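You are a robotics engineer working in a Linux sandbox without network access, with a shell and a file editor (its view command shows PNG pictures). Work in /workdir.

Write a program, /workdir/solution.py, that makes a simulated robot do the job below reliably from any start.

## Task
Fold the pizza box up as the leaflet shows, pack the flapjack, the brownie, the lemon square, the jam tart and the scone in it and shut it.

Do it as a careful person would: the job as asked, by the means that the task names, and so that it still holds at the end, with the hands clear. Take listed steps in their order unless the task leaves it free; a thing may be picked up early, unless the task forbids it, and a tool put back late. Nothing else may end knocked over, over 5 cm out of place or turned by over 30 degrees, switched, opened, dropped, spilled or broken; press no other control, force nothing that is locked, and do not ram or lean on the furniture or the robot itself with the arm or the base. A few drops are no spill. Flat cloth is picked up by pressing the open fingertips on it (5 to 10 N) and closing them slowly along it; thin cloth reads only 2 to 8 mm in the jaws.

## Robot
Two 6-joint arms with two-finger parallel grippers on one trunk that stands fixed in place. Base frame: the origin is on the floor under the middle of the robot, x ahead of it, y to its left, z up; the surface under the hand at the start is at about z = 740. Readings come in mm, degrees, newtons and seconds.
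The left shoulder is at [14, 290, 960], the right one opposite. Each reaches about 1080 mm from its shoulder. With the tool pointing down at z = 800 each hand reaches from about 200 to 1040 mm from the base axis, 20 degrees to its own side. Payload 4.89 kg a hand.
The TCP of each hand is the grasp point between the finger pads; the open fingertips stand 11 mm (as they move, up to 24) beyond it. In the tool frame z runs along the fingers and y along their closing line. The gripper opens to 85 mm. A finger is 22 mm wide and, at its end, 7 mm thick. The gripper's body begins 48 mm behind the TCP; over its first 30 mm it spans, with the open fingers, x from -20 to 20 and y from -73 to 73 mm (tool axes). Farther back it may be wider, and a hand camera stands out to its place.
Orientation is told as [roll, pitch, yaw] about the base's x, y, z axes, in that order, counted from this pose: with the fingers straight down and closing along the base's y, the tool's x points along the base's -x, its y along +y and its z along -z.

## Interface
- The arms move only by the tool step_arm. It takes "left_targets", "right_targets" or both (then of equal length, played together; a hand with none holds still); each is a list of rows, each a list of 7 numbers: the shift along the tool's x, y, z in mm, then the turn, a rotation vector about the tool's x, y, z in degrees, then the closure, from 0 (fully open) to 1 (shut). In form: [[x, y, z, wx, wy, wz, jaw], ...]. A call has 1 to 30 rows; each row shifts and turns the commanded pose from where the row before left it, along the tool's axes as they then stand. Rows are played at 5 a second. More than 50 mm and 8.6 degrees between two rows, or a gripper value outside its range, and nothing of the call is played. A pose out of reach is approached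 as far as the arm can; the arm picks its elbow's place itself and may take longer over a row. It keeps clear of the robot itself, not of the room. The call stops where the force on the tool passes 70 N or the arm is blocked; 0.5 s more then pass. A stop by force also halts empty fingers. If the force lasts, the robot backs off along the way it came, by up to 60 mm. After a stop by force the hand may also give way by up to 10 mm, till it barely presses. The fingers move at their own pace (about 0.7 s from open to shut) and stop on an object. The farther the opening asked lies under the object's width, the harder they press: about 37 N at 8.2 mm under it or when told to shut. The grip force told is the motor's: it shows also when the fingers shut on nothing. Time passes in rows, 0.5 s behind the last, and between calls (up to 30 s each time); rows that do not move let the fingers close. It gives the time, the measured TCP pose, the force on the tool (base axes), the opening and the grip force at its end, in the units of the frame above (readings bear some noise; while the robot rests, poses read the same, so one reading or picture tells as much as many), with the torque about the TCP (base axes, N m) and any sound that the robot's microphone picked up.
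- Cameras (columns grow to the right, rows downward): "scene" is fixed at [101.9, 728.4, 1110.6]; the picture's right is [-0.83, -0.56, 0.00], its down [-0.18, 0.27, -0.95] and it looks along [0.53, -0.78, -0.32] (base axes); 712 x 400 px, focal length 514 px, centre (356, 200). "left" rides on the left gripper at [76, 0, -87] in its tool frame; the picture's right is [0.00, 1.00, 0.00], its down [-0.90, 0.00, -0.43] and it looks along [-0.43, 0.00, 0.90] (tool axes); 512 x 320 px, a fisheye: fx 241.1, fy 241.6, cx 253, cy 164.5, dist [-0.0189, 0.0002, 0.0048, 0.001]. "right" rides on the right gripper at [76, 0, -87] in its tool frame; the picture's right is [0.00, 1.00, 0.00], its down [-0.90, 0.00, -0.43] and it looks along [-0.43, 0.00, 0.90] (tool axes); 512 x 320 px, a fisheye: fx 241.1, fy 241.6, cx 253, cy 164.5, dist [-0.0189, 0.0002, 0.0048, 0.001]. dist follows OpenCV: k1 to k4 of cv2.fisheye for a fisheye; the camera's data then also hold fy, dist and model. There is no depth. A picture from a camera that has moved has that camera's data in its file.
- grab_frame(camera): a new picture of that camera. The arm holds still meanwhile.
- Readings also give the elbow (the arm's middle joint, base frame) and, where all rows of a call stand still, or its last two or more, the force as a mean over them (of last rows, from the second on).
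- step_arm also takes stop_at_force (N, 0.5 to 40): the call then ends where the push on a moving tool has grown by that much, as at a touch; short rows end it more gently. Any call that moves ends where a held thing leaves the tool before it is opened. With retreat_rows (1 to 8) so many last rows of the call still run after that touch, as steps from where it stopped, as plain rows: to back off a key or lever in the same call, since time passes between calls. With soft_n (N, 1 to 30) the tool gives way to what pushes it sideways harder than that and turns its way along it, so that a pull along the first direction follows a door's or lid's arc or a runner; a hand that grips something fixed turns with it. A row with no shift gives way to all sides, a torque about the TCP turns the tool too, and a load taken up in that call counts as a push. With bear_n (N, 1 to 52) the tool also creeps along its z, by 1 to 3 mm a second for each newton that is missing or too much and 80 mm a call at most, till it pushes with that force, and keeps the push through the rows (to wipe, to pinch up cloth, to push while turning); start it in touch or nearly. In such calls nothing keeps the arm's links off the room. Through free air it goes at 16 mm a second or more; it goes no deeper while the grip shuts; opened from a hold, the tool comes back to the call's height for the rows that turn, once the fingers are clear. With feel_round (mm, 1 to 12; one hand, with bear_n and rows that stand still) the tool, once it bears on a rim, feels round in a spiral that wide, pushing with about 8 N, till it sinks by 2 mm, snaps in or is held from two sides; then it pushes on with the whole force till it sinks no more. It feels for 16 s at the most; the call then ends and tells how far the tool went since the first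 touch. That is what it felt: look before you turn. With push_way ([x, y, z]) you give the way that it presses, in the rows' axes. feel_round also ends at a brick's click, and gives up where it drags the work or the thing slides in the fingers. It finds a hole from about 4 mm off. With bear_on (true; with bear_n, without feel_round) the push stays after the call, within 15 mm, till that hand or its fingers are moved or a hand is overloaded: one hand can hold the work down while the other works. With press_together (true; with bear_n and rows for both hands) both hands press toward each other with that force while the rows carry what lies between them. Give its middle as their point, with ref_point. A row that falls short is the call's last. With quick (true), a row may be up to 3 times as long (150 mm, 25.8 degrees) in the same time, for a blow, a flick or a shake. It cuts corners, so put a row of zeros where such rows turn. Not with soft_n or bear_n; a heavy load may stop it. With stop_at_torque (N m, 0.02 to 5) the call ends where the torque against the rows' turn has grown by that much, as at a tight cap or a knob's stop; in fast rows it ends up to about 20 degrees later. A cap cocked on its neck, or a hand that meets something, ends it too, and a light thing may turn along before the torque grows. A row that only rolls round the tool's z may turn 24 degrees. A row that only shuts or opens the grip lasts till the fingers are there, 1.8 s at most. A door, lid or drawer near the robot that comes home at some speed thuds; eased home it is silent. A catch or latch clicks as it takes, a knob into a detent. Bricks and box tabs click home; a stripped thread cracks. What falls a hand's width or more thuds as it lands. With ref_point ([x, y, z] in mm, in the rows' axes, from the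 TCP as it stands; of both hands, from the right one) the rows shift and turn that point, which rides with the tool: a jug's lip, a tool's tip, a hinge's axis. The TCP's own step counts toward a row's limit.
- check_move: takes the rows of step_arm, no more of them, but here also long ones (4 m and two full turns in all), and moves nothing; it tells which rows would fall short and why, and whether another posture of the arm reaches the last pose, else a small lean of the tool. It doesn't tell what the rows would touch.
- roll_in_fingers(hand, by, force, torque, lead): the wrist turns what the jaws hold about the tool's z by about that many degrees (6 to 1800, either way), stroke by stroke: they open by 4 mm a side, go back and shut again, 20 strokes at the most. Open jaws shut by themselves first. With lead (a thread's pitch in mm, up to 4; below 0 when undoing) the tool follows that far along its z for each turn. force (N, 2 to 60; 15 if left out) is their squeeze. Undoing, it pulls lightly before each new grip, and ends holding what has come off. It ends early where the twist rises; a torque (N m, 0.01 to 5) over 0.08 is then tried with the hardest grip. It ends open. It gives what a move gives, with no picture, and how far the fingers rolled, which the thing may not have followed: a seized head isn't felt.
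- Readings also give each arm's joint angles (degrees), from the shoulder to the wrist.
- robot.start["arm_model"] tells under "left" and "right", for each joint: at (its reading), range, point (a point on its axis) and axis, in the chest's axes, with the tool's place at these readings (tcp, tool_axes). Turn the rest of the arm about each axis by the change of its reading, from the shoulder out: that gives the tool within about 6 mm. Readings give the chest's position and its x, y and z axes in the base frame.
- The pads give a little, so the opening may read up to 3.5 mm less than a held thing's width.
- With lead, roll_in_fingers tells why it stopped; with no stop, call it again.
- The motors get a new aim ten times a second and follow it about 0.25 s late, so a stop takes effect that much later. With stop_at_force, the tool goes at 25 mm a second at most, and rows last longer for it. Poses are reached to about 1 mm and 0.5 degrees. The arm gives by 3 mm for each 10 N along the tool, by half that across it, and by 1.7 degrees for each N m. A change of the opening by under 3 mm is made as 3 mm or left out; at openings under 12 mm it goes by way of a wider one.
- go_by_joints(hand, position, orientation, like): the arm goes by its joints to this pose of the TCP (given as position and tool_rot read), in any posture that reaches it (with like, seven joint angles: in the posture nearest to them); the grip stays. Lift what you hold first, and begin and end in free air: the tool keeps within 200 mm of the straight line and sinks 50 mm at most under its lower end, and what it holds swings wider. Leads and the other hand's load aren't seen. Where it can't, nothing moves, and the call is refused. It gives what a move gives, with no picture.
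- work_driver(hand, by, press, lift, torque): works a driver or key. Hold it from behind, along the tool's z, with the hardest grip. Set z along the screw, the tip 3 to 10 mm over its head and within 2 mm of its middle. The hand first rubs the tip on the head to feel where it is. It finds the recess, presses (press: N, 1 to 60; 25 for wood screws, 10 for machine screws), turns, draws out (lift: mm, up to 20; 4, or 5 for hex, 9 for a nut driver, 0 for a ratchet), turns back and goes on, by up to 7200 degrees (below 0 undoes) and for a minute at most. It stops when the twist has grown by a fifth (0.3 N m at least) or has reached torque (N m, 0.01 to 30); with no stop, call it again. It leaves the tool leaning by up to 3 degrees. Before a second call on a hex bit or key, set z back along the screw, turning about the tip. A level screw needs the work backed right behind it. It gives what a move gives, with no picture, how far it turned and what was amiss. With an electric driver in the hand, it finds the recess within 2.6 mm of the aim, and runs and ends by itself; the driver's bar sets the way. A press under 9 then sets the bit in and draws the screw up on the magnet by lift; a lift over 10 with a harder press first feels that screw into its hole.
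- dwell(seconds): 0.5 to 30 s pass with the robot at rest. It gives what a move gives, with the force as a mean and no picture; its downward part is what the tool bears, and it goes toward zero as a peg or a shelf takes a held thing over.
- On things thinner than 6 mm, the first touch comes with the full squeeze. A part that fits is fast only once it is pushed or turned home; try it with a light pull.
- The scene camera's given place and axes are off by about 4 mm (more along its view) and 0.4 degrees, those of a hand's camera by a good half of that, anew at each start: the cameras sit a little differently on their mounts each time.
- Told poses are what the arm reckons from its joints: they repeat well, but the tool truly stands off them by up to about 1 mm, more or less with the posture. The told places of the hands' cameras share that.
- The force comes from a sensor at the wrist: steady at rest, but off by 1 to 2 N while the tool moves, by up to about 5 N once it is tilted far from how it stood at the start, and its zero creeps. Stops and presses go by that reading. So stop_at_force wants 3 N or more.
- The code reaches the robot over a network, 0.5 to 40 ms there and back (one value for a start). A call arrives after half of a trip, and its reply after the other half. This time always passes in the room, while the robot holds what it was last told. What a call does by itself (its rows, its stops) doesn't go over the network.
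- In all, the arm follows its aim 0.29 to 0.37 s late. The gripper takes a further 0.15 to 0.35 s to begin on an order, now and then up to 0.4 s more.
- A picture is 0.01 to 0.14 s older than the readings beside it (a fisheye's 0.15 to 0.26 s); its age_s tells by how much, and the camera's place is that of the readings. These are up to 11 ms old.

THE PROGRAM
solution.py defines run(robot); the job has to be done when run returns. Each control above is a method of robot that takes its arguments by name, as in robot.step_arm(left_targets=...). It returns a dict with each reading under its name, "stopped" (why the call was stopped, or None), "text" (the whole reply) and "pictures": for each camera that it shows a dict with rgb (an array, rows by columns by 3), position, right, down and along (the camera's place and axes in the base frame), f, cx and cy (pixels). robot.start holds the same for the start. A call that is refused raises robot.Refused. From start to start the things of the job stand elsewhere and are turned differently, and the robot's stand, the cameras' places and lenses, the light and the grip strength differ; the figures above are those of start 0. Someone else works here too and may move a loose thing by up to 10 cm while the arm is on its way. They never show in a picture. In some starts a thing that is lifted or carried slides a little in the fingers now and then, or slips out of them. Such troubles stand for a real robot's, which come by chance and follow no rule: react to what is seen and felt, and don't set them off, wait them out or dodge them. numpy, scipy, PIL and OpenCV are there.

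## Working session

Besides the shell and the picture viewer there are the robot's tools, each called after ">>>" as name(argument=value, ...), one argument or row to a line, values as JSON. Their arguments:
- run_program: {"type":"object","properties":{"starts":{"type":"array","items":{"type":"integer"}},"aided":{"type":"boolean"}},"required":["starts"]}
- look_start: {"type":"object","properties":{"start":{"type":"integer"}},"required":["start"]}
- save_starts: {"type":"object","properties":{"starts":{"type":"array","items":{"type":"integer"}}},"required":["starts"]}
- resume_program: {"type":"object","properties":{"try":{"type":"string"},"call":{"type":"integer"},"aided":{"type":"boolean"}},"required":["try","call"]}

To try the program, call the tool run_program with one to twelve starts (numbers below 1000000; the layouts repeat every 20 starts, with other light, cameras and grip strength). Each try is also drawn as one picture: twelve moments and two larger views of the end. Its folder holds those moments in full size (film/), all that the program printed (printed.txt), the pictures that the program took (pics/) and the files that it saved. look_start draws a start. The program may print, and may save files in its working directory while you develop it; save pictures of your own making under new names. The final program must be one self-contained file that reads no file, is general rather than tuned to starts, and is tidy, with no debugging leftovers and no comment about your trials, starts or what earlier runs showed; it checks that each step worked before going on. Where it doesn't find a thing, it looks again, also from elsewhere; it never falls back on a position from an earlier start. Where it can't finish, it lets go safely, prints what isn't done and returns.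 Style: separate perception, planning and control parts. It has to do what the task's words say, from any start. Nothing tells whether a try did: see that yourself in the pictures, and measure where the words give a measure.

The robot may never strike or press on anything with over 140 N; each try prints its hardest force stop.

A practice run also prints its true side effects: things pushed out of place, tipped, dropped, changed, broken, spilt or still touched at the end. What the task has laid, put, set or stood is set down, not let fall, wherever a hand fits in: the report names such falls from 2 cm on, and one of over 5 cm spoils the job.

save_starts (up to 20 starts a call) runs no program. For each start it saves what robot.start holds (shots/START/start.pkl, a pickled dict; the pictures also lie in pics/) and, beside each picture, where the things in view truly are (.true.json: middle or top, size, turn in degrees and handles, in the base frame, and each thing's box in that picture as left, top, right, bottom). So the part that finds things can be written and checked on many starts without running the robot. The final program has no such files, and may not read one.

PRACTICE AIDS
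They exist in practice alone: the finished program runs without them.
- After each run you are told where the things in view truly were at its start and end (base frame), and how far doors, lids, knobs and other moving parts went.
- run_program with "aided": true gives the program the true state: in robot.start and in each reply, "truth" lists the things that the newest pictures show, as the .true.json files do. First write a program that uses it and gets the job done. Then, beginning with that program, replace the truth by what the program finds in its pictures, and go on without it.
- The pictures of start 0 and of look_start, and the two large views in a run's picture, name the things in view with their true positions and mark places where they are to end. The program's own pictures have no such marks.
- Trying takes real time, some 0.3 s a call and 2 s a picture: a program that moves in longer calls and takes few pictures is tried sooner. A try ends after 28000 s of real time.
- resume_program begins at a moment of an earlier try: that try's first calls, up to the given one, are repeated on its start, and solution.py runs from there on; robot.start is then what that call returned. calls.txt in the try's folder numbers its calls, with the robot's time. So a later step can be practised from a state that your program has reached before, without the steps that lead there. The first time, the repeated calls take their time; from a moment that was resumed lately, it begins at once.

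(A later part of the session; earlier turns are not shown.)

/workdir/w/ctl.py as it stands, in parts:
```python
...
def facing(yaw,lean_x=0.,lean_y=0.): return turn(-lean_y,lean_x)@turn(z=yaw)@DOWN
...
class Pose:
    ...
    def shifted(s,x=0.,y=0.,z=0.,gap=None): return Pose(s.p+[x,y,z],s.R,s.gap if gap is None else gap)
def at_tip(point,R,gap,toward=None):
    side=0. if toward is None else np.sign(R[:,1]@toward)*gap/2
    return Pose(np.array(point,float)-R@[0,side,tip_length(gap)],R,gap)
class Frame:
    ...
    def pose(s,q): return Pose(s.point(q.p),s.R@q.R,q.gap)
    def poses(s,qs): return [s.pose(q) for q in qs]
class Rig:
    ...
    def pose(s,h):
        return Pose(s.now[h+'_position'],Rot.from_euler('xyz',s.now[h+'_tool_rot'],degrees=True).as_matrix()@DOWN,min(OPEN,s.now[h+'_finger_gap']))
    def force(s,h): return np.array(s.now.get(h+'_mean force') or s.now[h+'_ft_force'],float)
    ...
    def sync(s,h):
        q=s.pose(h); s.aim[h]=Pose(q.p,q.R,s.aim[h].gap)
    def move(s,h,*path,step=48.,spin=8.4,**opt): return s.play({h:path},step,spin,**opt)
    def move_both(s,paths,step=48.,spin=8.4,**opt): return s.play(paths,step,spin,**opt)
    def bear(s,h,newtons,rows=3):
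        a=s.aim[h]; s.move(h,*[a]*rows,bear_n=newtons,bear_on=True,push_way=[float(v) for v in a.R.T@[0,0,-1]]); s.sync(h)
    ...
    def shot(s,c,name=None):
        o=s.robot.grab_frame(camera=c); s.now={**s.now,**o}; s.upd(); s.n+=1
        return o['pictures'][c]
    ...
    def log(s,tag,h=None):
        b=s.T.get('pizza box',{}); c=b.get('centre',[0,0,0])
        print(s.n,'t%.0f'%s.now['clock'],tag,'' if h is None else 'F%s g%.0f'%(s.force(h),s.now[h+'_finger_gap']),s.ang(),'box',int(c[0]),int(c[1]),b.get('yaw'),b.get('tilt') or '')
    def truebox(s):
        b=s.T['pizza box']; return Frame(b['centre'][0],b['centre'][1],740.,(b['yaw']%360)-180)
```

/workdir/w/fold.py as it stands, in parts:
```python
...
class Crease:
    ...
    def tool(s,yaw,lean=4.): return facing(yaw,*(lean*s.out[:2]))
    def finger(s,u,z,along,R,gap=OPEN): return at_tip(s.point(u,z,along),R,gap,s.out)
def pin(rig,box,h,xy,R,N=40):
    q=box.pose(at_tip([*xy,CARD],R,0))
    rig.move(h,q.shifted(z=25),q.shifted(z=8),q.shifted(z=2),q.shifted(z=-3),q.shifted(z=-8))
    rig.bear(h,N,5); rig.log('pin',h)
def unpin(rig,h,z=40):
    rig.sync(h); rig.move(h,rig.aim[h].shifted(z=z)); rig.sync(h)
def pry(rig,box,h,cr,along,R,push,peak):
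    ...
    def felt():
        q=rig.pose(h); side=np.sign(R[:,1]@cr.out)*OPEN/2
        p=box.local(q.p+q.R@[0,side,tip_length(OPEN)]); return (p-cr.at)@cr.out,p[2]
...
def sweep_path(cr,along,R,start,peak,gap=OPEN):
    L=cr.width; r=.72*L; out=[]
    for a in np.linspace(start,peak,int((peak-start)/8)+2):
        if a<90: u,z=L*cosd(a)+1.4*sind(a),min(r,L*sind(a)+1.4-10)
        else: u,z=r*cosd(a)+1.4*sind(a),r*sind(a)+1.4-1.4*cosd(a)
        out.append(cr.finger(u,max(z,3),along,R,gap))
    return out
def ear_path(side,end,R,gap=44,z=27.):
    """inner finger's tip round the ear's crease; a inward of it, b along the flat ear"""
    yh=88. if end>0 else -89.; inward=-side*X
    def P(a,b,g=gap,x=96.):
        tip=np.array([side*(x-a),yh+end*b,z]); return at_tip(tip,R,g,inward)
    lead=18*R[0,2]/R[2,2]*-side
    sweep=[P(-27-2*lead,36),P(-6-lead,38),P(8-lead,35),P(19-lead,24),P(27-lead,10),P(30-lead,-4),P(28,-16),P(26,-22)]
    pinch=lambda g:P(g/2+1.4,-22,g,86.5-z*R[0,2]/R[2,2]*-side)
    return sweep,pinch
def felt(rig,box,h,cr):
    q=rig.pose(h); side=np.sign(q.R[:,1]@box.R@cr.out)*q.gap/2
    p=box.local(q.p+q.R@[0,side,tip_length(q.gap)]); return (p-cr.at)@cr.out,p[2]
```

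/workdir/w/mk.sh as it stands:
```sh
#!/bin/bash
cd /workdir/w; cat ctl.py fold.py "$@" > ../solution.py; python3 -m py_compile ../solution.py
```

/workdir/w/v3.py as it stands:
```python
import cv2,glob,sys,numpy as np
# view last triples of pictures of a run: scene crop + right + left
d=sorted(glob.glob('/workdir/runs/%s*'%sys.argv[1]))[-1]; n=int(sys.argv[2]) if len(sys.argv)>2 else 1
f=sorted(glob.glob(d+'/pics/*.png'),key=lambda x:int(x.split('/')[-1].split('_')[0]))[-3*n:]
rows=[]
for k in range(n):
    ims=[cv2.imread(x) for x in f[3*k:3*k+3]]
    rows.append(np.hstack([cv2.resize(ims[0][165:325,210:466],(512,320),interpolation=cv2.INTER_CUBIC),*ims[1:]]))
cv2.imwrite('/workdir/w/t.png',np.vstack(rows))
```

>>> resume_program(
  try="032_start14",
  call=82,
  aided=true,
)

```text
start 14: the program ran to its end; ended at 145 s after 12 calls; force stops 0; side effects: bake box is still touched; bake box front is still touched; bake box inner is still touched; picture: runs/033_start14/film.png
truly, at the start (base frame, mm): pizza box middle [445.0, 200.0, 741.0], turned -180.0 degrees; flapjack middle [381.0, -394.0, 753.0], turned 111.0 degrees; pizza box inside top [445.0, 198.0, 743.0], turned -180.0 degrees; brownie middle [395.0, -324.0, 754.0], turned 117.0 degrees; lemon square middle [463.0, -345.0, 754.0], turned 123.0 degrees; jam tart middle [478.0, -276.0, 753.0], turned 129.0 degrees; scone middle [546.0, -296.0, 754.0], turned 135.0 degrees; box leaflet middle [730.0, 49.0, 873.0], turned -89.0 degrees; pizza box left back ear middle [555.0, 85.0, 741.0], turned to 0.0 degrees (shut 90.0, open 0.0); pizza box left side middle [556.0, 200.0, 741.0], turned to 0.0 degrees (shut 90.0, open 0.0); pizza box back wall middle [445.0, 84.0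, 741.0], turned to -0.0 degrees (shut 90.0, open 0.0); pizza box left lid wing middle [546.0, -30.0, 741.0], turned to 0.0 degrees (shut 90.0, open 0.0); cake tray middle [450.0, -322.0, 746.0], turned -59.0 degrees; pizza box lid middle [445.0, -26.0, 741.0], turned to 0.0 degrees (shut 90.0, open 0.0); pizza box left front ear middle [555.0, 317.0, 741.0], turned to -0.0 degrees (shut 90.0, open 0.0); pizza box right back ear middle [335.0, 85.0, 741.0], turned to 0.0 degrees (shut 90.0, open 0.0)
truly, at the end (base frame, mm): pizza box middle [451.0, 203.0, 741.0], turned -179.0 degrees; flapjack middle [381.0, -394.0, 753.0], turned 111.0 degrees; pizza box inside top [451.0, 201.0, 743.0], turned -179.0 degrees; brownie middle [395.0, -324.0, 754.0], turned 117.0 degrees; lemon square middle [463.0, -345.0, 754.0], turned 123.0 degrees; jam tart middle [478.0, -276.0, 753.0], turned 129.0 degrees; scone middle [546.0, -296.0, 754.0], turned 135.0 degrees; pizza box wall top middle [449.0, 292.0, 793.0], turned to 28.6 degrees (shut 90.0, open 0.0); pizza box inner wall middle [449.0, 283.0, 773.0], turned to 133.6 degrees (shut 90.0, open 0.0); pizza box front wall middle [449.0, 294.0, 766.0], turned to 90.6 degrees (shut 90.0, open 0.0); pizza box right front ear middle [392.0, 289.0, 765.0], turned to 90.0 degrees (shut 90.0, open 0.0); pizza box back wall middle [453.0, 87.0, 742.0], turned to 0.1 degrees (shut 90.0, open 0.0); pizza box right side middle [364.0, 201.0, 766.0], turned to 90.1 degrees (shut 90.0, open 0.0); pizza box left side middle [537.0, 204.0, 766.0], turned to 90.1 degrees (shut 90.0, open 0.0); pizza box left back ear middle [540.0, 89.0, 765.0], turned to -0.8 degrees (shut 90.0, open 0.0); pizza box right back ear middle [365.0, 86.0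, 765.0], turned to -4.7 degrees (shut 90.0, open 0.0)
truly, parts that move: pizza box left back ear turns from 90 (shut) to 0 (open) degrees: 0 at the start, -0.8 to 0 on the way, -0.8 at the end; pizza box left side turns from 90 (shut) to 0 (open) degrees: 0 at the start, 0 to 90.1 on the way, 90.1 at the end; pizza box back wall turns from 90 (shut) to 0 (open) degrees: -0 at the start, -0 to 0.1 on the way, 0.1 at the end; pizza box left lid wing turns from 90 (shut) to 0 (open) degrees: 0 at the start, 0 to 0 on the way, 0 at the end; pizza box lid turns from 90 (shut) to 0 (open) degrees: 0 at the start, 0 to 0 on the way, 0 at the end; pizza box left front ear turns from 90 (shut) to 0 (open) degrees: -0 at the start, -0 to 115.1 on the way, 90 at the end; pizza box right back ear turns from 90 (shut) to 0 (open) degrees: 0 at the start, -4.7 to 0 on the way, -4.7 at the end; pizza box inner wall turns from 90 (shut) to 0 (open) degrees: 20.9 at the start, 20.9 to 154.8 on the way, 133.6 at the end
1 t136 roll 94 38 0 34 F[-2.5 -7.4 40.9] g36 FW=94 IW=84 LFE=115 FAR=80 RFE=113 NEAR=80 WT=7 box 451 201 -179.0 
2 t137 roll 98 38 0 34 F[ -1.7 -17.1  39.4] g37 FW=94 IW=88 LFE=114 FAR=80 RFE=112 NEAR=80 WT=5 box 451 201 -179.0 
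3 t138 roll 102 36 0 34 F[ -2.8 -23.2  42.9] g38 FW=93 IW=91 LFE=113 FAR=81 RFE=111 NEAR=81 WT=3 box 451 201 -179.0 
4 t139 roll 102 32 0 34 F[ -5.4 -22.7  50.1] g38 FW=93 IW=93 LFE=114 FAR=82 RFE=111 NEAR=82 WT=4 box 451 201 -179.0 
5 t141 roll 102 28 0 28 F[ -5.7 -28.9  52.6] g34 FW=91 IW=98 LFE=111 FAR=84 RFE=108 NEAR=84 WT=3 box 451 201 -179.0 
  NOTE 6 ['stopped in row 2 (left hand): the held thing left the tool; the commanded pose is now the measured one']
7 t143 roll 100 24 0 22 F[  1.2 -15.7   2.8] g24 FW=91 IW=139 LFE=90 FAR=90 RFE=90 NEAR=90 WT=14 box 451 201 -179.0 
8 t144 roll 97 24 0 16 F[  1.9 -15.6   0.4] g18 FW=91 IW=137 LFE=90 FAR=90 RFE=90 NEAR=90 WT=20 box 451 202 -179.0 
9 t145 roll 94 24 0 10 F[  1.2 -15.1   1.1] g16 FW=91 IW=134 LFE=90 FAR=90 RFE=90 NEAR=90 WT=28 box 451 203 -179.0 
12 t145 seen  FW=91 IW=134 LFE=90? FAR=90 RBE=-5 RFE=90 NEAR=90 WT=29 box 451 203 -179.0
```

```bash
cd /workdir; python3 w/v3.py 033 1
cat > w/e4.py <<'E'
def stage(t): print('==',t)
def run(robot):
    rig=Rig(robot)
    try: work(rig)
    except Trouble as e: print('TROUBLE',e); rig.log('end')
def work(rig):
    box=rig.truebox(); rig.aim['right'].gap=0; rig.aim['left'].gap=10; h='left'
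    C=lambda y,z,g: box.pose(at_tip([0,y,z],facing(0),g))
    for y,z,g in [(87,24,10),(88,24,5)]:
        rig.move(h,C(y,z,g),C(y,z,g),C(y,z,g),spin=5); rig.log('pinch %d %d %d grip %.0f'%(y,z,g,rig.now['left_grip_force']),h)
    rig.move(h,C(88,20,5),C(88,20,5)); rig.log('pull down',h)
    rig.move(h,C(88,20,30),C(88,20,30),C(88,20,30)); rig.log('open',h)
    rig.shot('scene'); rig.shot('right'); rig.shot('left'); rig.log('seen')
E
w/mk.sh e4.py; tail -5 runs/033_start14/calls.txt
```

```text
90 144.0 s step_arm
91 145.2 s step_arm
92 145.2 s grab_frame
93 145.2 s grab_frame
94 145.2 s grab_frame
```

View /workdir/w/t.png

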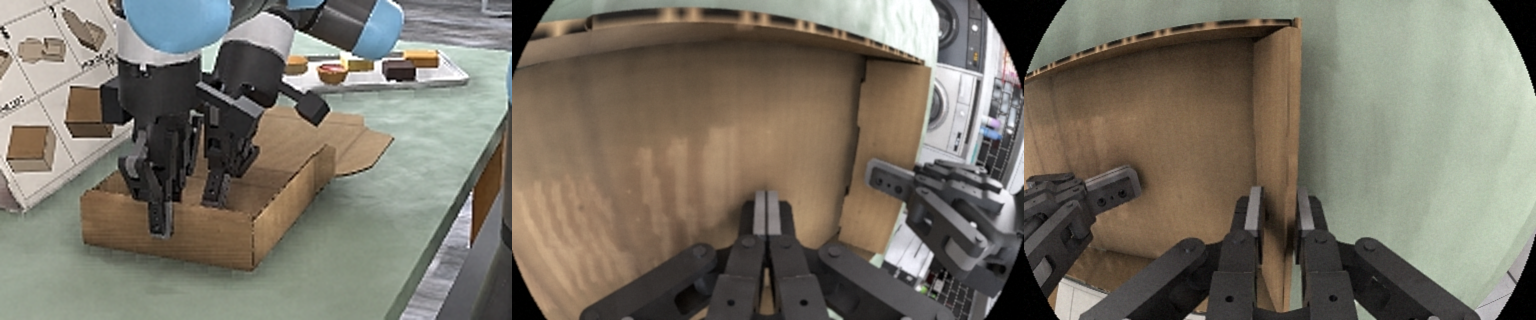

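>>> resume_program(
  try="033_start14",
  call=91,
  aided=true,
)

```text
start 14: the program ran to its end; ended at 151 s after 7 calls; force stops 0; side effects: bake box is still touched; bake box inner is still touched; picture: runs/034_start14/film.png
truly, at the start (base frame, mm): pizza box middle [445.0, 200.0, 741.0], turned -180.0 degrees; flapjack middle [381.0, -394.0, 753.0], turned 111.0 degrees; pizza box inside top [445.0, 198.0, 743.0], turned -180.0 degrees; brownie middle [395.0, -324.0, 754.0], turned 117.0 degrees; lemon square middle [463.0, -345.0, 754.0], turned 123.0 degrees; jam tart middle [478.0, -276.0, 753.0], turned 129.0 degrees; scone middle [546.0, -296.0, 754.0], turned 135.0 degrees; box leaflet middle [730.0, 49.0, 873.0], turned -89.0 degrees; pizza box left back ear middle [555.0, 85.0, 741.0], turned to 0.0 degrees (shut 90.0, open 0.0); pizza box left side middle [556.0, 200.0, 741.0], turned to 0.0 degrees (shut 90.0, open 0.0); pizza box back wall middle [445.0, 84.0, 741.0], turned to -0.0 degrees (shut 90.0, open 0.0); pizza box left lid wing middle [546.0, -30.0, 741.0], turned to 0.0 degrees (shut 90.0, open 0.0); cake tray middle [450.0, -322.0, 746.0], turned -59.0 degrees; pizza box lid middle [445.0, -26.0, 741.0], turned to 0.0 degrees (shut 90.0, open 0.0); pizza box left front ear middle [555.0, 317.0, 741.0], turned to -0.0 degrees (shut 90.0, open 0.0); pizza box right back ear middle [335.0, 85.0, 741.0], turned to 0.0 degrees (shut 90.0, open 0.0)
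truly, at the end (base frame, mm): pizza box middle [451.0, 203.0, 741.0], turned -179.0 degrees; flapjack middle [381.0, -394.0, 753.0], turned 111.0 degrees; pizza box inside top [451.0, 201.0, 743.0], turned -179.0 degrees; brownie middle [395.0, -324.0, 754.0], turned 117.0 degrees; lemon square middle [463.0, -345.0, 754.0], turned 123.0 degrees; jam tart middle [478.0, -276.0, 753.0], turned 129.0 degrees; scone middle [546.0, -296.0, 754.0], turned 135.0 degrees; pizza box wall top middle [449.0, 292.0, 792.0], turned to 40.5 degrees (shut 90.0, open 0.0); pizza box inner wall middle [449.0, 283.0, 772.0], turned to 122.6 degrees (shut 90.0, open 0.0); pizza box front wall middle [449.0, 295.0, 766.0], turned to 89.9 degrees (shut 90.0, open 0.0); pizza box right front ear middle [391.0, 290.0, 766.0], turned to 89.6 degrees (shut 90.0, open 0.0); pizza box back wall middle [453.0, 87.0, 742.0], turned to 0.1 degrees (shut 90.0, open 0.0); pizza box right side middle [364.0, 201.0, 766.0], turned to 88.5 degrees (shut 90.0, open 0.0); pizza box left side middle [538.0, 205.0, 766.0], turned to 88.5 degrees (shut 90.0, open 0.0); pizza box left back ear middle [541.0, 90.0, 765.0], turned to -0.8 degrees (shut 90.0, open 0.0); pizza box right back ear middle [364.0, 86.0, 765.0], turned to -4.7 degrees (shut 90.0, open 0.0)
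truly, parts that move: pizza box left back ear turns from 90 (shut) to 0 (open) degrees: 0 at the start, -0.8 to 0 on the way, -0.8 at the end; pizza box left side turns from 90 (shut) to 0 (open) degrees: 0 at the start, 0 to 90.6 on the way, 88.5 at the end; pizza box back wall turns from 90 (shut) to 0 (open) degrees: -0 at the start, -0 to 0.1 on the way, 0.1 at the end; pizza box left lid wing turns from 90 (shut) to 0 (open) degrees: 0 at the start, 0 to 0 on the way, 0 at the end; pizza box lid turns from 90 (shut) to 0 (open) degrees: 0 at the start, 0 to 0 on the way, 0 at the end; pizza box left front ear turns from 90 (shut) to 0 (open) degrees: -0 at the start, -0 to 115.1 on the way, 89.6 at the end; pizza box right back ear turns from 90 (shut) to 0 (open) degrees: 0 at the start, -4.7 to 0 on the way, -4.7 at the end; pizza box inner wall turns from 90 (shut) to 0 (open) degrees: 85.2 at the start, 84.3 to 139 on the way, 122.6 at the end
1 t146 pinch 87 24 10 grip 12 F[  4.8 -16.6   0.7] g14 FW=91 IW=131 LFE=90 FAR=90 RFE=90 NEAR=90 WT=36 box 451 203 -179.0 
2 t148 pinch 88 24 5 grip 19 F[  2.8 -15.5   0.3] g11 FW=91 IW=126 LFE=90 FAR=90 RFE=90 NEAR=90 WT=50 box 451 203 -179.0 
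3 t149 pull down F[  1.4 -10.7   7.9] g9 FW=91 IW=123 LFE=90 FAR=91 RFE=90 NEAR=91 WT=56 box 451 203 -179.0 
4 t151 open F[ 0.6 -1.5  1.6] g30 FW=90 IW=123 LFE=90 FAR=88 RFE=90 NEAR=88 WT=40 box 451 203 -179.0 
7 t151 seen  FW=90 IW=123 LFE=90? FAR=88 RBE=-5 RFE=90 NEAR=88 WT=40 box 451 203 -179.0
```

```bash
cd /workdir; cat > w/e4.py <<'E'
def stage(t): print('==',t)
def run(robot):
    rig=Rig(robot)
    try: work(rig)
    except Trouble as e: print('TROUBLE',e); rig.log('end')
def work(rig):
    box=rig.truebox(); rig.aim['right'].gap=0; rig.aim['left'].gap=10; h='left'
    C=lambda y,z,g: box.pose(at_tip([0,y,z],facing(0),g))
    for y,z,g in [(86,24,5),(86,20,5),(86,16,5),(86,12,5),(86,8,5)]:
        rig.move(h,C(y,z,g),C(y,z,g),C(y,z,g),spin=5); rig.log('pinch %d %d %d grip %.0f'%(y,z,g,rig.now['left_grip_force']),h)
    rig.move(h,C(86,8,30),C(86,8,30),C(86,8,30)); rig.log('open',h)
    rig.shot('scene'); rig.shot('right'); rig.shot('left'); rig.log('seen')
E
w/mk.sh e4.py
```

```text
(no output)
```

>>> resume_program(
  try="033_start14",
  call=91,
  aided=true,
)

```text
start 14: the program ran to its end; ended at 155 s after 9 calls; force stops 0; side effects: bake box is still touched; bake box inner is still touched; picture: runs/035_start14/film.png
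truly, at the start (base frame, mm): pizza box middle [445.0, 200.0, 741.0], turned -180.0 degrees; flapjack middle [381.0, -394.0, 753.0], turned 111.0 degrees; pizza box inside top [445.0, 198.0, 743.0], turned -180.0 degrees; brownie middle [395.0, -324.0, 754.0], turned 117.0 degrees; lemon square middle [463.0, -345.0, 754.0], turned 123.0 degrees; jam tart middle [478.0, -276.0, 753.0], turned 129.0 degrees; scone middle [546.0, -296.0, 754.0], turned 135.0 degrees; box leaflet middle [730.0, 49.0, 873.0], turned -89.0 degrees; pizza box left back ear middle [555.0, 85.0, 741.0], turned to 0.0 degrees (shut 90.0, open 0.0); pizza box left side middle [556.0, 200.0, 741.0], turned to 0.0 degrees (shut 90.0, open 0.0); pizza box back wall middle [445.0, 84.0, 741.0], turned to -0.0 degrees (shut 90.0, open 0.0); pizza box left lid wing middle [546.0, -30.0, 741.0], turned to 0.0 degrees (shut 90.0, open 0.0); cake tray middle [450.0, -322.0, 746.0], turned -59.0 degrees; pizza box lid middle [445.0, -26.0, 741.0], turned to 0.0 degrees (shut 90.0, open 0.0); pizza box left front ear middle [555.0, 317.0, 741.0], turned to -0.0 degrees (shut 90.0, open 0.0); pizza box right back ear middle [335.0, 85.0, 741.0], turned to 0.0 degrees (shut 90.0, open 0.0)
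truly, at the end (base frame, mm): pizza box middle [451.0, 203.0, 741.0], turned -179.0 degrees; flapjack middle [381.0, -394.0, 753.0], turned 111.0 degrees; pizza box inside top [451.0, 201.0, 743.0], turned -179.0 degrees; brownie middle [395.0, -324.0, 754.0], turned 117.0 degrees; lemon square middle [463.0, -345.0, 754.0], turned 123.0 degrees; jam tart middle [478.0, -276.0, 753.0], turned 129.0 degrees; scone middle [546.0, -296.0, 754.0], turned 135.0 degrees; pizza box front wall middle [449.0, 294.0, 766.0], turned to 89.9 degrees (shut 90.0, open 0.0); pizza box inner wall middle [449.0, 284.0, 771.0], turned to 120.6 degrees (shut 90.0, open 0.0); pizza box wall top middle [449.0, 292.0, 792.0], turned to 45.8 degrees (shut 90.0, open 0.0); pizza box right front ear middle [391.0, 290.0, 766.0], turned to 89.6 degrees (shut 90.0, open 0.0); pizza box back wall middle [453.0, 87.0, 742.0], turned to 0.1 degrees (shut 90.0, open 0.0); pizza box right side middle [363.0, 201.0, 766.0], turned to 88.1 degrees (shut 90.0, open 0.0); pizza box left side middle [538.0, 205.0, 766.0], turned to 88.1 degrees (shut 90.0, open 0.0); pizza box left back ear middle [541.0, 89.0, 765.0], turned to -0.8 degrees (shut 90.0, open 0.0); pizza box right back ear middle [364.0, 86.0, 765.0], turned to -4.7 degrees (shut 90.0, open 0.0)
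truly, parts that move: pizza box left back ear turns from 90 (shut) to 0 (open) degrees: 0 at the start, -0.8 to 0 on the way, -0.8 at the end; pizza box left side turns from 90 (shut) to 0 (open) degrees: 0 at the start, 0 to 90.7 on the way, 88.1 at the end; pizza box back wall turns from 90 (shut) to 0 (open) degrees: -0 at the start, -0 to 0.1 on the way, 0.1 at the end; pizza box left lid wing turns from 90 (shut) to 0 (open) degrees: 0 at the start, 0 to 0 on the way, 0 at the end; pizza box lid turns from 90 (shut) to 0 (open) degrees: 0 at the start, 0 to 0 on the way, 0 at the end; pizza box left front ear turns from 90 (shut) to 0 (open) degrees: -0 at the start, -0 to -0 on the way, -0 at the end; pizza box right back ear turns from 90 (shut) to 0 (open) degrees: 0 at the start, -4.7 to 0 on the way, -4.7 at the end; pizza box wall top turns from 90 (shut) to 0 (open) degrees: 28.4 at the start, 28.4 to 59.8 on the way, 45.8 at the end
1 t147 pinch 86 24 5 grip 20 F[  3.3 -10.5   0.6] g11 FW=91 IW=126 FAR=90 RBE=-5 RFE=90 NEAR=90 WT=49 box 451 203 -179.0 
2 t149 pinch 86 20 5 grip 15 F[ 2.6 -6.8  8.3] g9 FW=91 IW=123 FAR=91 RBE=-5 RFE=90 NEAR=91 WT=56 box 451 203 -179.0 
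3 t150 pinch 86 16 5 grip 15 F[-0.4 -5.  16.5] g9 FW=91 IW=120 FAR=91 RBE=-5 RFE=90 NEAR=91 WT=59 box 451 203 -179.0 
4 t151 pinch 86 12 5 grip 15 F[ 0.3 -5.1 17.9] g9 FW=90 IW=120 FAR=91 RBE=-5 RFE=90 NEAR=91 WT=60 box 451 203 -179.0 
5 t152 pinch 86 8 5 grip 16 F[-0.1 -5.4 18. ] g9 FW=90 IW=120 FAR=91 RBE=-5 RFE=90 NEAR=91 WT=60 box 451 203 -179.0 
6 t155 open F[-0.1 -1.4  0.1] g30 FW=90 IW=121 FAR=88 RBE=-5 RFE=90 NEAR=88 WT=46 box 451 203 -179.0 
9 t155 seen  FW=90 IW=121 FAR=88 RBE=-5 RFE=90 NEAR=88 WT=46 box 451 203 -179.0
```

```bash
cd /workdir; cat > w/e4.py <<'E'
def stage(t): print('==',t)
def run(robot):
    rig=Rig(robot)
    try: work(rig)
    except Trouble as e: print('TROUBLE',e); rig.log('end')
def work(rig):
    box=rig.truebox(); rig.aim['right'].gap=0; rig.aim['left'].gap=5; h='left'
    C=lambda y,z,g: box.pose(at_tip([0,y,z],facing(0),g))
    RH=facing(0,0,-40)
    P=lambda z: box.pose(at_tip([50,89,z],RH,0))
    rig.sync('right'); rig.move('right',rig.aim['right'].shifted(z=40),box.pose(at_tip([50,0,70],RH,0)),P(66),P(66),P(66)); rig.log('over','right')
    for z in (58,54,50,46,42,38):
        rig.move('right',P(z),P(z),P(z)); rig.log('press %d L%s'%(z,rig.force('left')),'right')
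    rig.shot('scene'); rig.shot('right'); rig.shot('left'); rig.log('seen')
    rig.move('right',P(70)); rig.log('off','right')
    rig.move(h,C(86,8,50),C(86,8,50),C(86,8,50)); rig.log('open',h)
    rig.shot('scene'); rig.shot('right'); rig.shot('left'); rig.log('seen')
E
w/mk.sh e4.py; tail -9 runs/035_start14/calls.txt
```

```text
92 147.4 s step_arm
93 148.6 s step_arm
94 149.8 s step_arm
95 151.1 s step_arm
96 152.3 s step_arm
97 154.7 s step_arm
98 154.7 s grab_frame
99 154.7 s grab_frame
100 154.7 s grab_frame
```

>>> resume_program(
  try="035_start14",
  call=94,
  aided=true,
)

```text
start 14: the program ran to its end; ended at 162 s after 15 calls; force stops 0; side effects: none; picture: runs/036_start14/film.png
truly, at the start (base frame, mm): pizza box middle [445.0, 200.0, 741.0], turned -180.0 degrees; flapjack middle [381.0, -394.0, 753.0], turned 111.0 degrees; pizza box inside top [445.0, 198.0, 743.0], turned -180.0 degrees; brownie middle [395.0, -324.0, 754.0], turned 117.0 degrees; lemon square middle [463.0, -345.0, 754.0], turned 123.0 degrees; jam tart middle [478.0, -276.0, 753.0], turned 129.0 degrees; scone middle [546.0, -296.0, 754.0], turned 135.0 degrees; box leaflet middle [730.0, 49.0, 873.0], turned -89.0 degrees; pizza box left back ear middle [555.0, 85.0, 741.0], turned to 0.0 degrees (shut 90.0, open 0.0); pizza box left side middle [556.0, 200.0, 741.0], turned to 0.0 degrees (shut 90.0, open 0.0); pizza box back wall middle [445.0, 84.0, 741.0], turned to -0.0 degrees (shut 90.0, open 0.0); pizza box left lid wing middle [546.0, -30.0, 741.0], turned to 0.0 degrees (shut 90.0, open 0.0); cake tray middle [450.0, -322.0, 746.0], turned -59.0 degrees; pizza box lid middle [445.0, -26.0, 741.0], turned to 0.0 degrees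 (shut 90.0, open 0.0); pizza box left front ear middle [555.0, 317.0, 741.0], turned to -0.0 degrees (shut 90.0, open 0.0); pizza box right back ear middle [335.0, 85.0, 741.0], turned to 0.0 degrees (shut 90.0, open 0.0)
truly, at the end (base frame, mm): pizza box middle [453.0, 207.0, 742.0], turned -177.0 degrees; flapjack middle [381.0, -394.0, 753.0], turned 111.0 degrees; pizza box inside top [453.0, 205.0, 743.0], turned -177.0 degrees; brownie middle [395.0, -324.0, 754.0], turned 117.0 degrees; lemon square middle [463.0, -345.0, 754.0], turned 123.0 degrees; jam tart middle [478.0, -276.0, 753.0], turned 129.0 degrees; scone middle [546.0, -296.0, 754.0], turned 135.0 degrees; pizza box inner wall middle [449.0, 292.0, 767.0], turned to 98.9 degrees (shut 90.0, open 0.0); pizza box front wall middle [449.0, 299.0, 766.0], turned to 89.5 degrees (shut 90.0, open 0.0); pizza box wall top middle [449.0, 295.0, 790.0], turned to 80.1 degrees (shut 90.0, open 0.0); pizza box right front ear middle [392.0, 293.0, 765.0], turned to 89.6 degrees (shut 90.0, open 0.0); pizza box left side middle [539.0, 211.0, 766.0], turned to 90.7 degrees (shut 90.0, open 0.0); pizza box right side middle [367.0, 203.0, 766.0], turned to 90.7 degrees (shut 90.0, open 0.0); pizza box left back ear middle [545.0, 96.0, 766.0], turned to -0.8 degrees (shut 90.0, open 0.0); pizza box back wall middle [458.0, 91.0, 742.0], turned to -0.2 degrees (shut 90.0, open 0.0); pizza box right back ear middle [370.0, 88.0, 766.0], turned to -4.7 degrees (shut 90.0, open 0.0)
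truly, parts that move: pizza box left back ear turns from 90 (shut) to 0 (open) degrees: 0 at the start, -0.8 to 0 on the way, -0.8 at the end; pizza box left side turns from 90 (shut) to 0 (open) degrees: 0 at the start, 0 to 90.7 on the way, 90.7 at the end; pizza box back wall turns from 90 (shut) to 0 (open) degrees: -0 at the start, -1.8 to 0.1 on the way, -0.2 at the end; pizza box left lid wing turns from 90 (shut) to 0 (open) degrees: 0 at the start, 0 to 0 on the way, 0 at the end; pizza box lid turns from 90 (shut) to 0 (open) degrees: 0 at the start, 0 to 0.1 on the way, 0.1 at the end; pizza box left front ear turns from 90 (shut) to 0 (open) degrees: -0 at the start, -0 to -0 on the way, -0 at the end; pizza box right back ear turns from 90 (shut) to 0 (open) degrees: 0 at the start, -4.7 to 0 on the way, -4.7 at the end; pizza box wall top turns from 90 (shut) to 0 (open) degrees: 28.4 at the start, 28.4 to 82 on the way, 80.1 at the end
1 t152 over F[ 2.  -9.  -1.6] g0 BW=-2 FW=90 IW=120 FAR=91 RBE=-5 RFE=90 NEAR=91 WT=60 box 453 206 -178.0 1
2 t153 press 58 L[ 0.9  9.4 11.4] F[  2.2 -11.7   6. ] g0 FW=90 IW=120 FAR=91 RBE=-5 RFE=90 NEAR=91 WT=60 box 453 206 -178.0 1
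3 t154 press 54 L[ 1.2  9.9 10.9] F[  0.7 -12.2  12.5] g0 FW=90 IW=119 FAR=91 RBE=-5 RFE=90 NEAR=91 WT=60 box 453 206 -178.0 1
4 t156 press 50 L[ 1.8  9.6 10.3] F[ -1.  -11.7  19.5] g0 FW=90 IW=119 FAR=91 RBE=-5 RFE=90 NEAR=91 WT=61 box 453 206 -178.0 1
5 t157 press 46 L[ 2.6 10.4  8.3] F[ -1.9 -14.   26.5] g0 FW=90 IW=112 FAR=91 RBE=-5 RFE=90 NEAR=91 WT=68 box 453 206 -178.0 1
  NOTE 6 ['heard: click, click']
6 t158 press 42 L[4.2 9.6 3.9] F[ -3.2 -14.2  31.4] g0 FW=90 IW=100 FAR=91 RBE=-5 RFE=90 NEAR=91 WT=81 box 453 206 -177.0 
7 t159 press 38 L[4.5 9.8 3.1] F[ -3.9 -15.2  37.4] g0 FW=90 IW=98 FAR=91 RBE=-5 RFE=90 NEAR=91 WT=82 box 453 207 -177.0 
10 t159 seen  FW=90 IW=98 FAR=91 RBE=-5 RFE=90 NEAR=91 WT=82 box 453 207 -177.0 
11 t160 off F[ 1.7 -9.  -8.7] g0 FW=90 IW=98 FAR=91 RBE=-5 RFE=90 NEAR=91 WT=82 box 453 207 -177.0 1
12 t162 open F[ 0.2 13.3  8. ] g50 FW=90 IW=99 FAR=91 RBE=-5 RFE=90 NEAR=91 WT=80 box 453 207 -177.0 
15 t162 seen  FW=90 IW=99 FAR=91 RBE=-5 RFE=90 NEAR=91 WT=80 box 453 207 -177.0
```

```bash
cd /workdir
python3 - <<'E'
s=open('/workdir/w/fold.py').read()
s=s.replace("def ear_path(side,end,R,gap=44,z=27.):","def ear_path(side,end,R,gap=44,z=27.,x0=96.):").replace("def P(a,b,g=gap,x=96.):","def P(a,b,g=gap,x=x0):")
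open('/workdir/w/fold.py','w').write(s)
E
cat > w/e5.py <<'E'
def stage(t): print('==',t)
def run(robot):
    rig=Rig(robot)
    try: work(rig)
    except Trouble as e: print('TROUBLE',e); rig.log('end')
def ear(rig,h,side,end,R):
    box=rig.truebox(); sw,pinch=ear_path(side,end,R,x0=86.5); sw=box.poses(sw)
    rig.move(h,sw[0].shifted(z=50),sw[0]); rig.log('start',h)
    rig.move(h,*sw[1:5],step=10); rig.log('ear',h)
    rig.move(h,*sw[5:],step=10); rig.log('ear',h)
    rig.move(h,*[box.pose(pinch(6))]*6); rig.log('pinch',h)
    rig.move(h,*[box.pose(pinch(6)).shifted(gap=70)]*3,box.pose(pinch(6)).shifted(z=55,gap=70)); rig.log('rest')
def work(rig):
    box=rig.truebox(); rig.aim['right'].gap=0; rig.aim['left'].gap=50
    stage('back ears')
    C=lambda z,g: box.pose(at_tip([0,88,z],facing(0),g))
    rig.move('right',box.pose(at_tip([50,-100,120],facing(0,0,-20),44)),box.pose(at_tip([90,-125,90],facing(90),44)))
    rig.move('left',C(10,40),C(10,40),C(8,0),C(8,0),C(8,0),C(-3,0)); rig.bear('left',30); rig.log('hold','left')
    ear(rig,'right',1,-1,facing(90))
    ear(rig,'right',-1,-1,facing(90))
    rig.shot('scene'); rig.shot('right'); rig.shot('left'); rig.log('seen')
E
w/mk.sh e5.py; cd w; python3 fake.py; tail -2 ../runs/036_start14/calls.txt
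```

```text
time 26
back ears | elbow -1 right s18 | arms -53 link-1/w2 s14
108 161.8 s grab_frame
109 161.8 s grab_frame
```

>>> resume_program(
  try="036_start14",
  call=109,
  aided=true,
)

```text
start 14: the program ran to its end; ended at 190 s after 16 calls; force stops 0; side effects: bake box is still touched; bake box front is still touched; bake box inner is still touched; picture: runs/037_start14/film.png
truly, at the start (base frame, mm): pizza box middle [445.0, 200.0, 741.0], turned -180.0 degrees; flapjack middle [381.0, -394.0, 753.0], turned 111.0 degrees; pizza box inside top [445.0, 198.0, 743.0], turned -180.0 degrees; brownie middle [395.0, -324.0, 754.0], turned 117.0 degrees; lemon square middle [463.0, -345.0, 754.0], turned 123.0 degrees; jam tart middle [478.0, -276.0, 753.0], turned 129.0 degrees; scone middle [546.0, -296.0, 754.0], turned 135.0 degrees; box leaflet middle [730.0, 49.0, 873.0], turned -89.0 degrees; pizza box left back ear middle [555.0, 85.0, 741.0], turned to 0.0 degrees (shut 90.0, open 0.0); pizza box left side middle [556.0, 200.0, 741.0], turned to 0.0 degrees (shut 90.0, open 0.0); pizza box back wall middle [445.0, 84.0, 741.0], turned to -0.0 degrees (shut 90.0, open 0.0); pizza box left lid wing middle [546.0, -30.0, 741.0], turned to 0.0 degrees (shut 90.0, open 0.0); cake tray middle [450.0, -322.0, 746.0], turned -59.0 degrees; pizza box lid middle [445.0, -26.0, 741.0], turned to 0.0 degrees (shut 90.0, open 0.0); pizza box left front ear middle [555.0, 317.0, 741.0], turned to -0.0 degrees (shut 90.0, open 0.0); pizza box right back ear middle [335.0, 85.0, 741.0], turned to 0.0 degrees (shut 90.0, open 0.0)
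truly, at the end (base frame, mm): pizza box middle [451.0, 203.0, 741.0], turned -178.0 degrees; flapjack middle [381.0, -394.0, 753.0], turned 111.0 degrees; pizza box inside top [451.0, 202.0, 743.0], turned -178.0 degrees; brownie middle [395.0, -324.0, 754.0], turned 117.0 degrees; lemon square middle [463.0, -345.0, 754.0], turned 123.0 degrees; jam tart middle [478.0, -276.0, 753.0], turned 129.0 degrees; scone middle [546.0, -296.0, 754.0], turned 135.0 degrees; pizza box inner wall middle [449.0, 288.0, 767.0], turned to 101.1 degrees (shut 90.0, open 0.0); pizza box front wall middle [448.0, 295.0, 766.0], turned to 90.4 degrees (shut 90.0, open 0.0); pizza box wall top middle [449.0, 291.0, 790.0], turned to 79.4 degrees (shut 90.0, open 0.0); pizza box right front ear middle [391.0, 290.0, 765.0], turned to 89.8 degrees (shut 90.0, open 0.0); pizza box right back ear middle [394.0, 116.0, 765.0], turned to 94.9 degrees (shut 90.0, open 0.0); pizza box right side middle [365.0, 201.0, 766.0], turned to 90.3 degrees (shut 90.0, open 0.0); pizza box left side middle [537.0, 206.0, 766.0], turned to 90.6 degrees (shut 90.0, open 0.0); pizza box back wall middle [454.0, 88.0, 741.0], turned to -0.0 degrees (shut 90.0, open 0.0); pizza box left back ear middle [513.0, 118.0, 765.0], turned to 92.2 degrees (shut 90.0, open 0.0)
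truly, parts that move: pizza box left back ear turns from 90 (shut) to 0 (open) degrees: 0 at the start, -0.8 to 172 on the way, 92.2 at the end; pizza box left side turns from 90 (shut) to 0 (open) degrees: 0 at the start, 0 to 90.7 on the way, 90.6 at the end; pizza box back wall turns from 90 (shut) to 0 (open) degrees: -0 at the start, -1.8 to 0.1 on the way, -0 at the end; pizza box left lid wing turns from 90 (shut) to 0 (open) degrees: 0 at the start, 0 to 0 on the way, 0 at the end; pizza box lid turns from 90 (shut) to 0 (open) degrees: 0 at the start, 0 to 0 on the way, 0 at the end; pizza box left front ear turns from 90 (shut) to 0 (open) degrees: -0 at the start, -0 to -0 on the way, -0 at the end; pizza box right back ear turns from 90 (shut) to 0 (open) degrees: 0 at the start, -4.7 to 172 on the way, 94.9 at the end; pizza box wall top turns from 90 (shut) to 0 (open) degrees: 28.4 at the start, 28.4 to 82 on the way, 79.4 at the end
== back ears
3 t169 hold F[-6.2  1.8 30.1] g9 FW=90 IW=101 FAR=91 RBE=-5? RFE=90 NEAR=91 WT=79 box 452 203 -178.0 
4 t170 start F[-0.2  0.3  0.6] g44 FW=90 IW=101 FAR=91 RBE=-5? RFE=90 NEAR=91 WT=79 box 452 203 -178.0 
5 t173 ear F[-0.2 -1.1 -0.2] g44 FW=90 IW=101 LBE=98 FAR=91 RBE=-5? RFE=90 NEAR=91 WT=79 box 452 203 -178.0 
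6 t174 ear F[-1.  -0.4  0.8] g44 FW=90 IW=101 LBE=144 FAR=91 RBE=-5? RFE=90 NEAR=91 WT=79 box 452 203 -178.0 
7 t176 pinch F[ 0.  -0.2  0.4] g8 FW=90 IW=101 LBE=172 FAR=91 RBE=-5? RFE=90 NEAR=91 WT=79 box 452 203 -178.0 
8 t179 rest  FW=90 IW=101 LBE=92 FAR=91 RBE=-5 RFE=90 NEAR=91 WT=79 box 452 203 -178.0 
9 t181 start F[-0.4  0.4  0.4] g44 FW=90 IW=101 LBE=92? FAR=91 RBE=-5 RFE=90 NEAR=91 WT=79 box 452 203 -178.0 
10 t183 ear F[-0.5 -1.4  0.9] g44 FW=90 IW=101 LBE=92? FAR=91 RBE=100 RFE=90 NEAR=91 WT=79 box 452 203 -178.0 
11 t185 ear F[ 0.2 -0.5 -0.1] g44 FW=90 IW=101 LBE=92 FAR=91 RBE=147 RFE=90 NEAR=91 WT=79 box 452 203 -178.0 
12 t187 pinch F[3.2 1.2 0.1] g8 FW=90 IW=101 LBE=92 FAR=91 RBE=172 RFE=90 NEAR=90 WT=79 box 451 203 -178.0 
13 t190 rest  FW=90 IW=101 LBE=92 FAR=91 RBE=95 RFE=90 NEAR=90 WT=79 box 451 203 -178.0 
16 t190 seen  FW=90 IW=101 LBE=92 FAR=91 RBE=95 RFE=90 NEAR=90 WT=79 box 451 203 -178.0
```

```bash
cd /workdir; cat > w/e6.py <<'E'
def stage(t): print('==',t)
def run(robot):
    rig=Rig(robot)
    try: work(rig)
    except Trouble as e: print('TROUBLE',e); rig.log('end')
def flatten(rig,h,cr,y1,y2,yaw):
    box=rig.truebox(); R=cr.tool(yaw)
    rig.move(h,box.pose(cr.finger(48,70,y1,R)))
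    pry(rig,box,h,cr,y1,R,19,40); rig.log('rest')
    box=rig.truebox()
    P=box.poses(sweep_path(cr,y2,R,15,180))
    rig.move(h,box.pose(cr.finger(45,5,y2,R)),*P[:12]); rig.log('sweep',h)
    rig.move(h,*P[12:-3]); rig.log('sweep %.1f %.1f'%felt(rig,box,h,cr),h)
    rig.move(h,*P[-3:],*[P[-1]]*5); rig.log('peak %.1f %.1f'%felt(rig,box,h,cr),h)
    rig.move(h,*P[::-2][1:5],box.pose(cr.finger(15,42,y2,R)),box.pose(cr.finger(15,80,y2,R))); rig.log('rest')
def work(rig):
    box=rig.truebox(); rig.aim['right'].gap=70; rig.aim['left'].gap=0
    stage('near wing')
    LH=facing(0,0,35)
    rig.sync('left'); rig.move('left',rig.aim['left'].shifted(z=9,gap=40),rig.aim['left'].shifted(z=9,gap=40),rig.aim['left'].shifted(z=90,gap=40))
    rig.move_both({'left':[box.pose(at_tip([35,-215,80],LH,0))],'right':[box.pose(at_tip([-90,-230,90],facing(90),OPEN))]})
    pin(rig,box,'left',(35,-215),LH)
    flatten(rig,'right',Crease((-82,0),-X,41.5),-215,-262,90)
    stage('far wing')
    unpin(rig,'left',30); box=rig.truebox()
    rig.move('right',box.pose(at_tip([0,-300,100],facing(90),OPEN)))
    rig.move_both({'left':[box.pose(at_tip([-35,-215,30],LH,0))],'right':[box.pose(at_tip([90,-290,90],facing(90),OPEN))]})
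    pin(rig,box,'left',(-35,-215),LH)
    flatten(rig,'right',Crease((82,0),X,41.5),-215,-262,90)
    stage('flap')
    unpin(rig,'left',30); box=rig.truebox()
    rig.move_both({'left':[box.pose(at_tip([0,-165,30],LH,0))],'right':[box.pose(at_tip([0,-315,90],facing(0),OPEN))]})
    pin(rig,box,'left',(0,-165),LH)
    flatten(rig,'right',Crease((0,-313),-Y,41.5),0,0,0)
    rig.shot('scene'); rig.shot('right'); rig.shot('left'); rig.log('seen')
E
w/mk.sh e6.py; cd w; python3 fake.py; tail -1 ../runs/037_start14/calls.txt
```

```text
time 73
near wing | arms 12 palm/link-1 s1
far wing | arms 12 palm/link1 s0
flap | arms 5 link-1/palm s1
125 190.0 s grab_frame
```

```bash
cd /workdir; sed -i 's/at_tip(\[0,-165,30\]/at_tip([10,-200,30]/; s/(0,-165),LH/(10,-200),LH/; s/-Y,41.5),0,0,0)/-Y,41.5),10,-48,0)/' w/e6.py; w/mk.sh e6.py; cd w; python3 fake.py 14
```

```text
time 73
near wing | arms 12 palm/link-1 s14
far wing | arms 12 palm/link1 s14
flap | arms 18 palm/palm s14
```

>>> resume_program(
  try="037_start14",
  call=122,
  aided=true,
)

```text
start 14: the program ran to its end; ended at 271 s after 49 calls; force stops 0; side effects: bake box lid is still touched; picture: runs/038_start14/film.png
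truly, at the start (base frame, mm): pizza box middle [445.0, 200.0, 741.0], turned -180.0 degrees; flapjack middle [381.0, -394.0, 753.0], turned 111.0 degrees; pizza box inside top [445.0, 198.0, 743.0], turned -180.0 degrees; brownie middle [395.0, -324.0, 754.0], turned 117.0 degrees; lemon square middle [463.0, -345.0, 754.0], turned 123.0 degrees; jam tart middle [478.0, -276.0, 753.0], turned 129.0 degrees; scone middle [546.0, -296.0, 754.0], turned 135.0 degrees; box leaflet middle [730.0, 49.0, 873.0], turned -89.0 degrees; pizza box left back ear middle [555.0, 85.0, 741.0], turned to 0.0 degrees (shut 90.0, open 0.0); pizza box left side middle [556.0, 200.0, 741.0], turned to 0.0 degrees (shut 90.0, open 0.0); pizza box back wall middle [445.0, 84.0, 741.0], turned to -0.0 degrees (shut 90.0, open 0.0); pizza box left lid wing middle [546.0, -30.0, 741.0], turned to 0.0 degrees (shut 90.0, open 0.0); cake tray middle [450.0, -322.0, 746.0], turned -59.0 degrees; pizza box lid middle [445.0, -26.0, 741.0], turned to 0.0 degrees (shut 90.0, open 0.0); pizza box left front ear middle [555.0, 317.0, 741.0], turned to -0.0 degrees (shut 90.0, open 0.0); pizza box right back ear middle [335.0, 85.0, 741.0], turned to 0.0 degrees (shut 90.0, open 0.0)
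truly, at the end (base frame, mm): pizza box middle [454.0, 202.0, 742.0], turned -178.0 degrees; flapjack middle [381.0, -394.0, 753.0], turned 111.0 degrees; pizza box inside top [454.0, 200.0, 743.0], turned -178.0 degrees; brownie middle [395.0, -324.0, 754.0], turned 117.0 degrees; lemon square middle [463.0, -345.0, 754.0], turned 123.0 degrees; jam tart middle [478.0, -276.0, 753.0], turned 129.0 degrees; scone middle [546.0, -296.0, 754.0], turned 135.0 degrees; pizza box lid middle [462.0, -25.0, 741.0], turned to 0.1 degrees (shut 90.0, open 0.0); pizza box back wall middle [458.0, 86.0, 741.0], turned to -0.1 degrees (shut 90.0, open 0.0); pizza box left lid wing middle [543.0, -25.0, 760.0], turned to 91.9 degrees (shut 90.0, open 0.0); pizza box right lid wing middle [381.0, -30.0, 760.0], turned to 92.9 degrees (shut 90.0, open 0.0); pizza box lid flap middle [465.0, -130.0, 747.0], turned to 15.2 degrees (shut 90.0, open 0.0); pizza box left back ear middle [516.0, 116.0, 765.0], turned to 92.1 degrees (shut 90.0, open 0.0); pizza box right back ear middle [398.0, 114.0, 765.0], turned to 94.8 degrees (shut 90.0, open 0.0); pizza box left side middle [540.0, 204.0, 766.0], turned to 90.6 degrees (shut 90.0, open 0.0); pizza box right side middle [368.0, 199.0, 766.0], turned to 90.3 degrees (shut 90.0, open 0.0)
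truly, parts that move: pizza box left back ear turns from 90 (shut) to 0 (open) degrees: 0 at the start, -0.8 to 172 on the way, 92.1 at the end; pizza box left side turns from 90 (shut) to 0 (open) degrees: 0 at the start, 0 to 90.7 on the way, 90.6 at the end; pizza box back wall turns from 90 (shut) to 0 (open) degrees: -0 at the start, -0.2 to -0 on the way, -0.1 at the end; pizza box left lid wing turns from 90 (shut) to 0 (open) degrees: 0 at the start, 0 to 172 on the way, 91.9 at the end; pizza box lid turns from 90 (shut) to 0 (open) degrees: 0 at the start, 0 to 0.1 on the way, 0.1 at the end; pizza box left front ear turns from 90 (shut) to 0 (open) degrees: -0 at the start, -0 to -0 on the way, -0 at the end; pizza box right back ear turns from 90 (shut) to 0 (open) degrees: 0 at the start, -4.7 to 172 on the way, 94.8 at the end; pizza box inner wall turns from 90 (shut) to 0 (open) degrees: 98.9 at the start, 98.9 to 101.6 on the way, 101.6 at the end
14.6  0.7 -1.3] g86 FW=90? IW=102? LBE=92 LLW=8 FAR=91? RBE=95 RFE=90? RLW=93 NEAR=90 WT=77? box 454 201 -178.0 
25 t232 pry u=36.1 z=12.7 F[18.5  3.2  1.4] g86 FW=90? IW=102? LBE=92 LLW=20 FAR=91? RBE=95 RFE=90? RLW=93 NEAR=90 WT=77? box 454 201 -178.0 
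26 t234 pry u=30.3 z=23.6 F[15.1  0.5  4.5] g86 FW=90? IW=102? LBE=92 LLW=38 FAR=91? RBE=95 RFE=90? RLW=93 NEAR=90 WT=77? box 454 201 -178.0 
27 t235 rest  FW=90? IW=102? LBE=92 LLW=14 FAR=91? RBE=95 RFE=90? RLW=93 NEAR=90 WT=77? box 454 201 -178.0 
28 t238 sweep F[ 4.6 -0.3  2.8] g86 FW=90? IW=102? LBE=92 LLW=96 FAR=91 RBE=95 RFE=90? RLW=93 NEAR=90 WT=77? box 454 201 -178.0 
29 t240 sweep -25.7 17.4 F[1.  1.5 5.8] g86 FW=90? IW=102? LBE=92 LLW=147 FAR=91 RBE=95 RFE=90? RLW=93 NEAR=90 WT=77? box 454 201 -178.0 
30 t242 peak -29.0 4.9 F[0.6 0.9 4.9] g86 FW=90? IW=102? LBE=92 LLW=172 FAR=91 RBE=95 RFE=90? RLW=93 NEAR=90 WT=77? box 454 201 -178.0 
31 t244 rest  FW=90? IW=102? LBE=92 LLW=92 FAR=91? RBE=95 RFE=90? RLW=93 NEAR=90 WT=77? box 454 201 -178.0 
== flap
35 t251 pin F[-7.6  0.1 37.8] g0 FW=90? IW=102? LBE=92 LLW=92 FAR=91 RBE=95 RFE=90? RLW=93 NEAR=90 WT=77? box 454 201 -178.0 
38 t255 in u=38.4 z=-0.7 F[ -0.1 -16.7   5.8] g86 FW=90? IW=102? LBE=92 LLW=92 FAR=91 RBE=95 RFE=90? RLW=93 NEAR=90 WT=77? box 454 201 -178.0 
39 t257 up u=38.0 z=3.1 F[  0.8 -15.8   0.2] g86 FW=90? IW=102? LBE=92 LLW=92 FAR=91 LF=6 RBE=95 RFE=90? RLW=93 NEAR=90 WT=77? box 454 201 -178.0 
40 t258 pry u=36.4 z=9.8 F[  2.4 -18.3   0.9] g86 FW=90? IW=102? LBE=92 LLW=92 FAR=91 LF=16 RBE=95 RFE=90? RLW=93 NEAR=90 WT=77? box 454 202 -178.0 
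41 t260 pry u=30.0 z=23.0 F[ -0.4 -16.3   7.3] g86 FW=90? IW=102? LBE=92 LLW=92 FAR=91 LF=37 RBE=95 RFE=90? RLW=93 NEAR=90 WT=77? box 454 202 -178.0 
42 t261 rest  FW=90? IW=102? LBE=92 LLW=92 FAR=91 LF=13 RBE=95 RFE=90? RLW=93 NEAR=90 WT=77? box 454 202 -178.0 
43 t264 sweep F[-0.3 -0.1 -0.4] g85 FW=90? IW=102? LBE=92 LLW=92 FAR=91 LF=15 RBE=95 RFE=90? RLW=93 NEAR=90 WT=77? box 454 202 -178.0 
44 t266 sweep -26.1 13.9 F[0.  0.1 0.1] g85 FW=90? IW=102? LBE=92 LLW=92 FAR=91 LF=15 RBE=95 RFE=90? RLW=93 NEAR=90 WT=77? box 454 202 -178.0 
45 t269 peak -28.9 2.3 F[ 0.  -0.   0.7] g85 FW=90? IW=102? LBE=92 LLW=92 FAR=91 LF=15 RBE=95 RFE=90? RLW=93 NEAR=90 WT=77? box 454 202 -178.0 
46 t271 rest  FW=90? IW=102? LBE=92 LLW=92 FAR=91 LF=15 RBE=95 RFE=90? RLW=93 NEAR=90 WT=77? box 454 202 -178.0 
49 t271 seen  FW=90? IW=102? LBE=92 LLW=92 FAR=91 LF=15 RBE=95 RFE=90? RLW=93 NEAR=90 WT=77? box 454 202 -178.0
```

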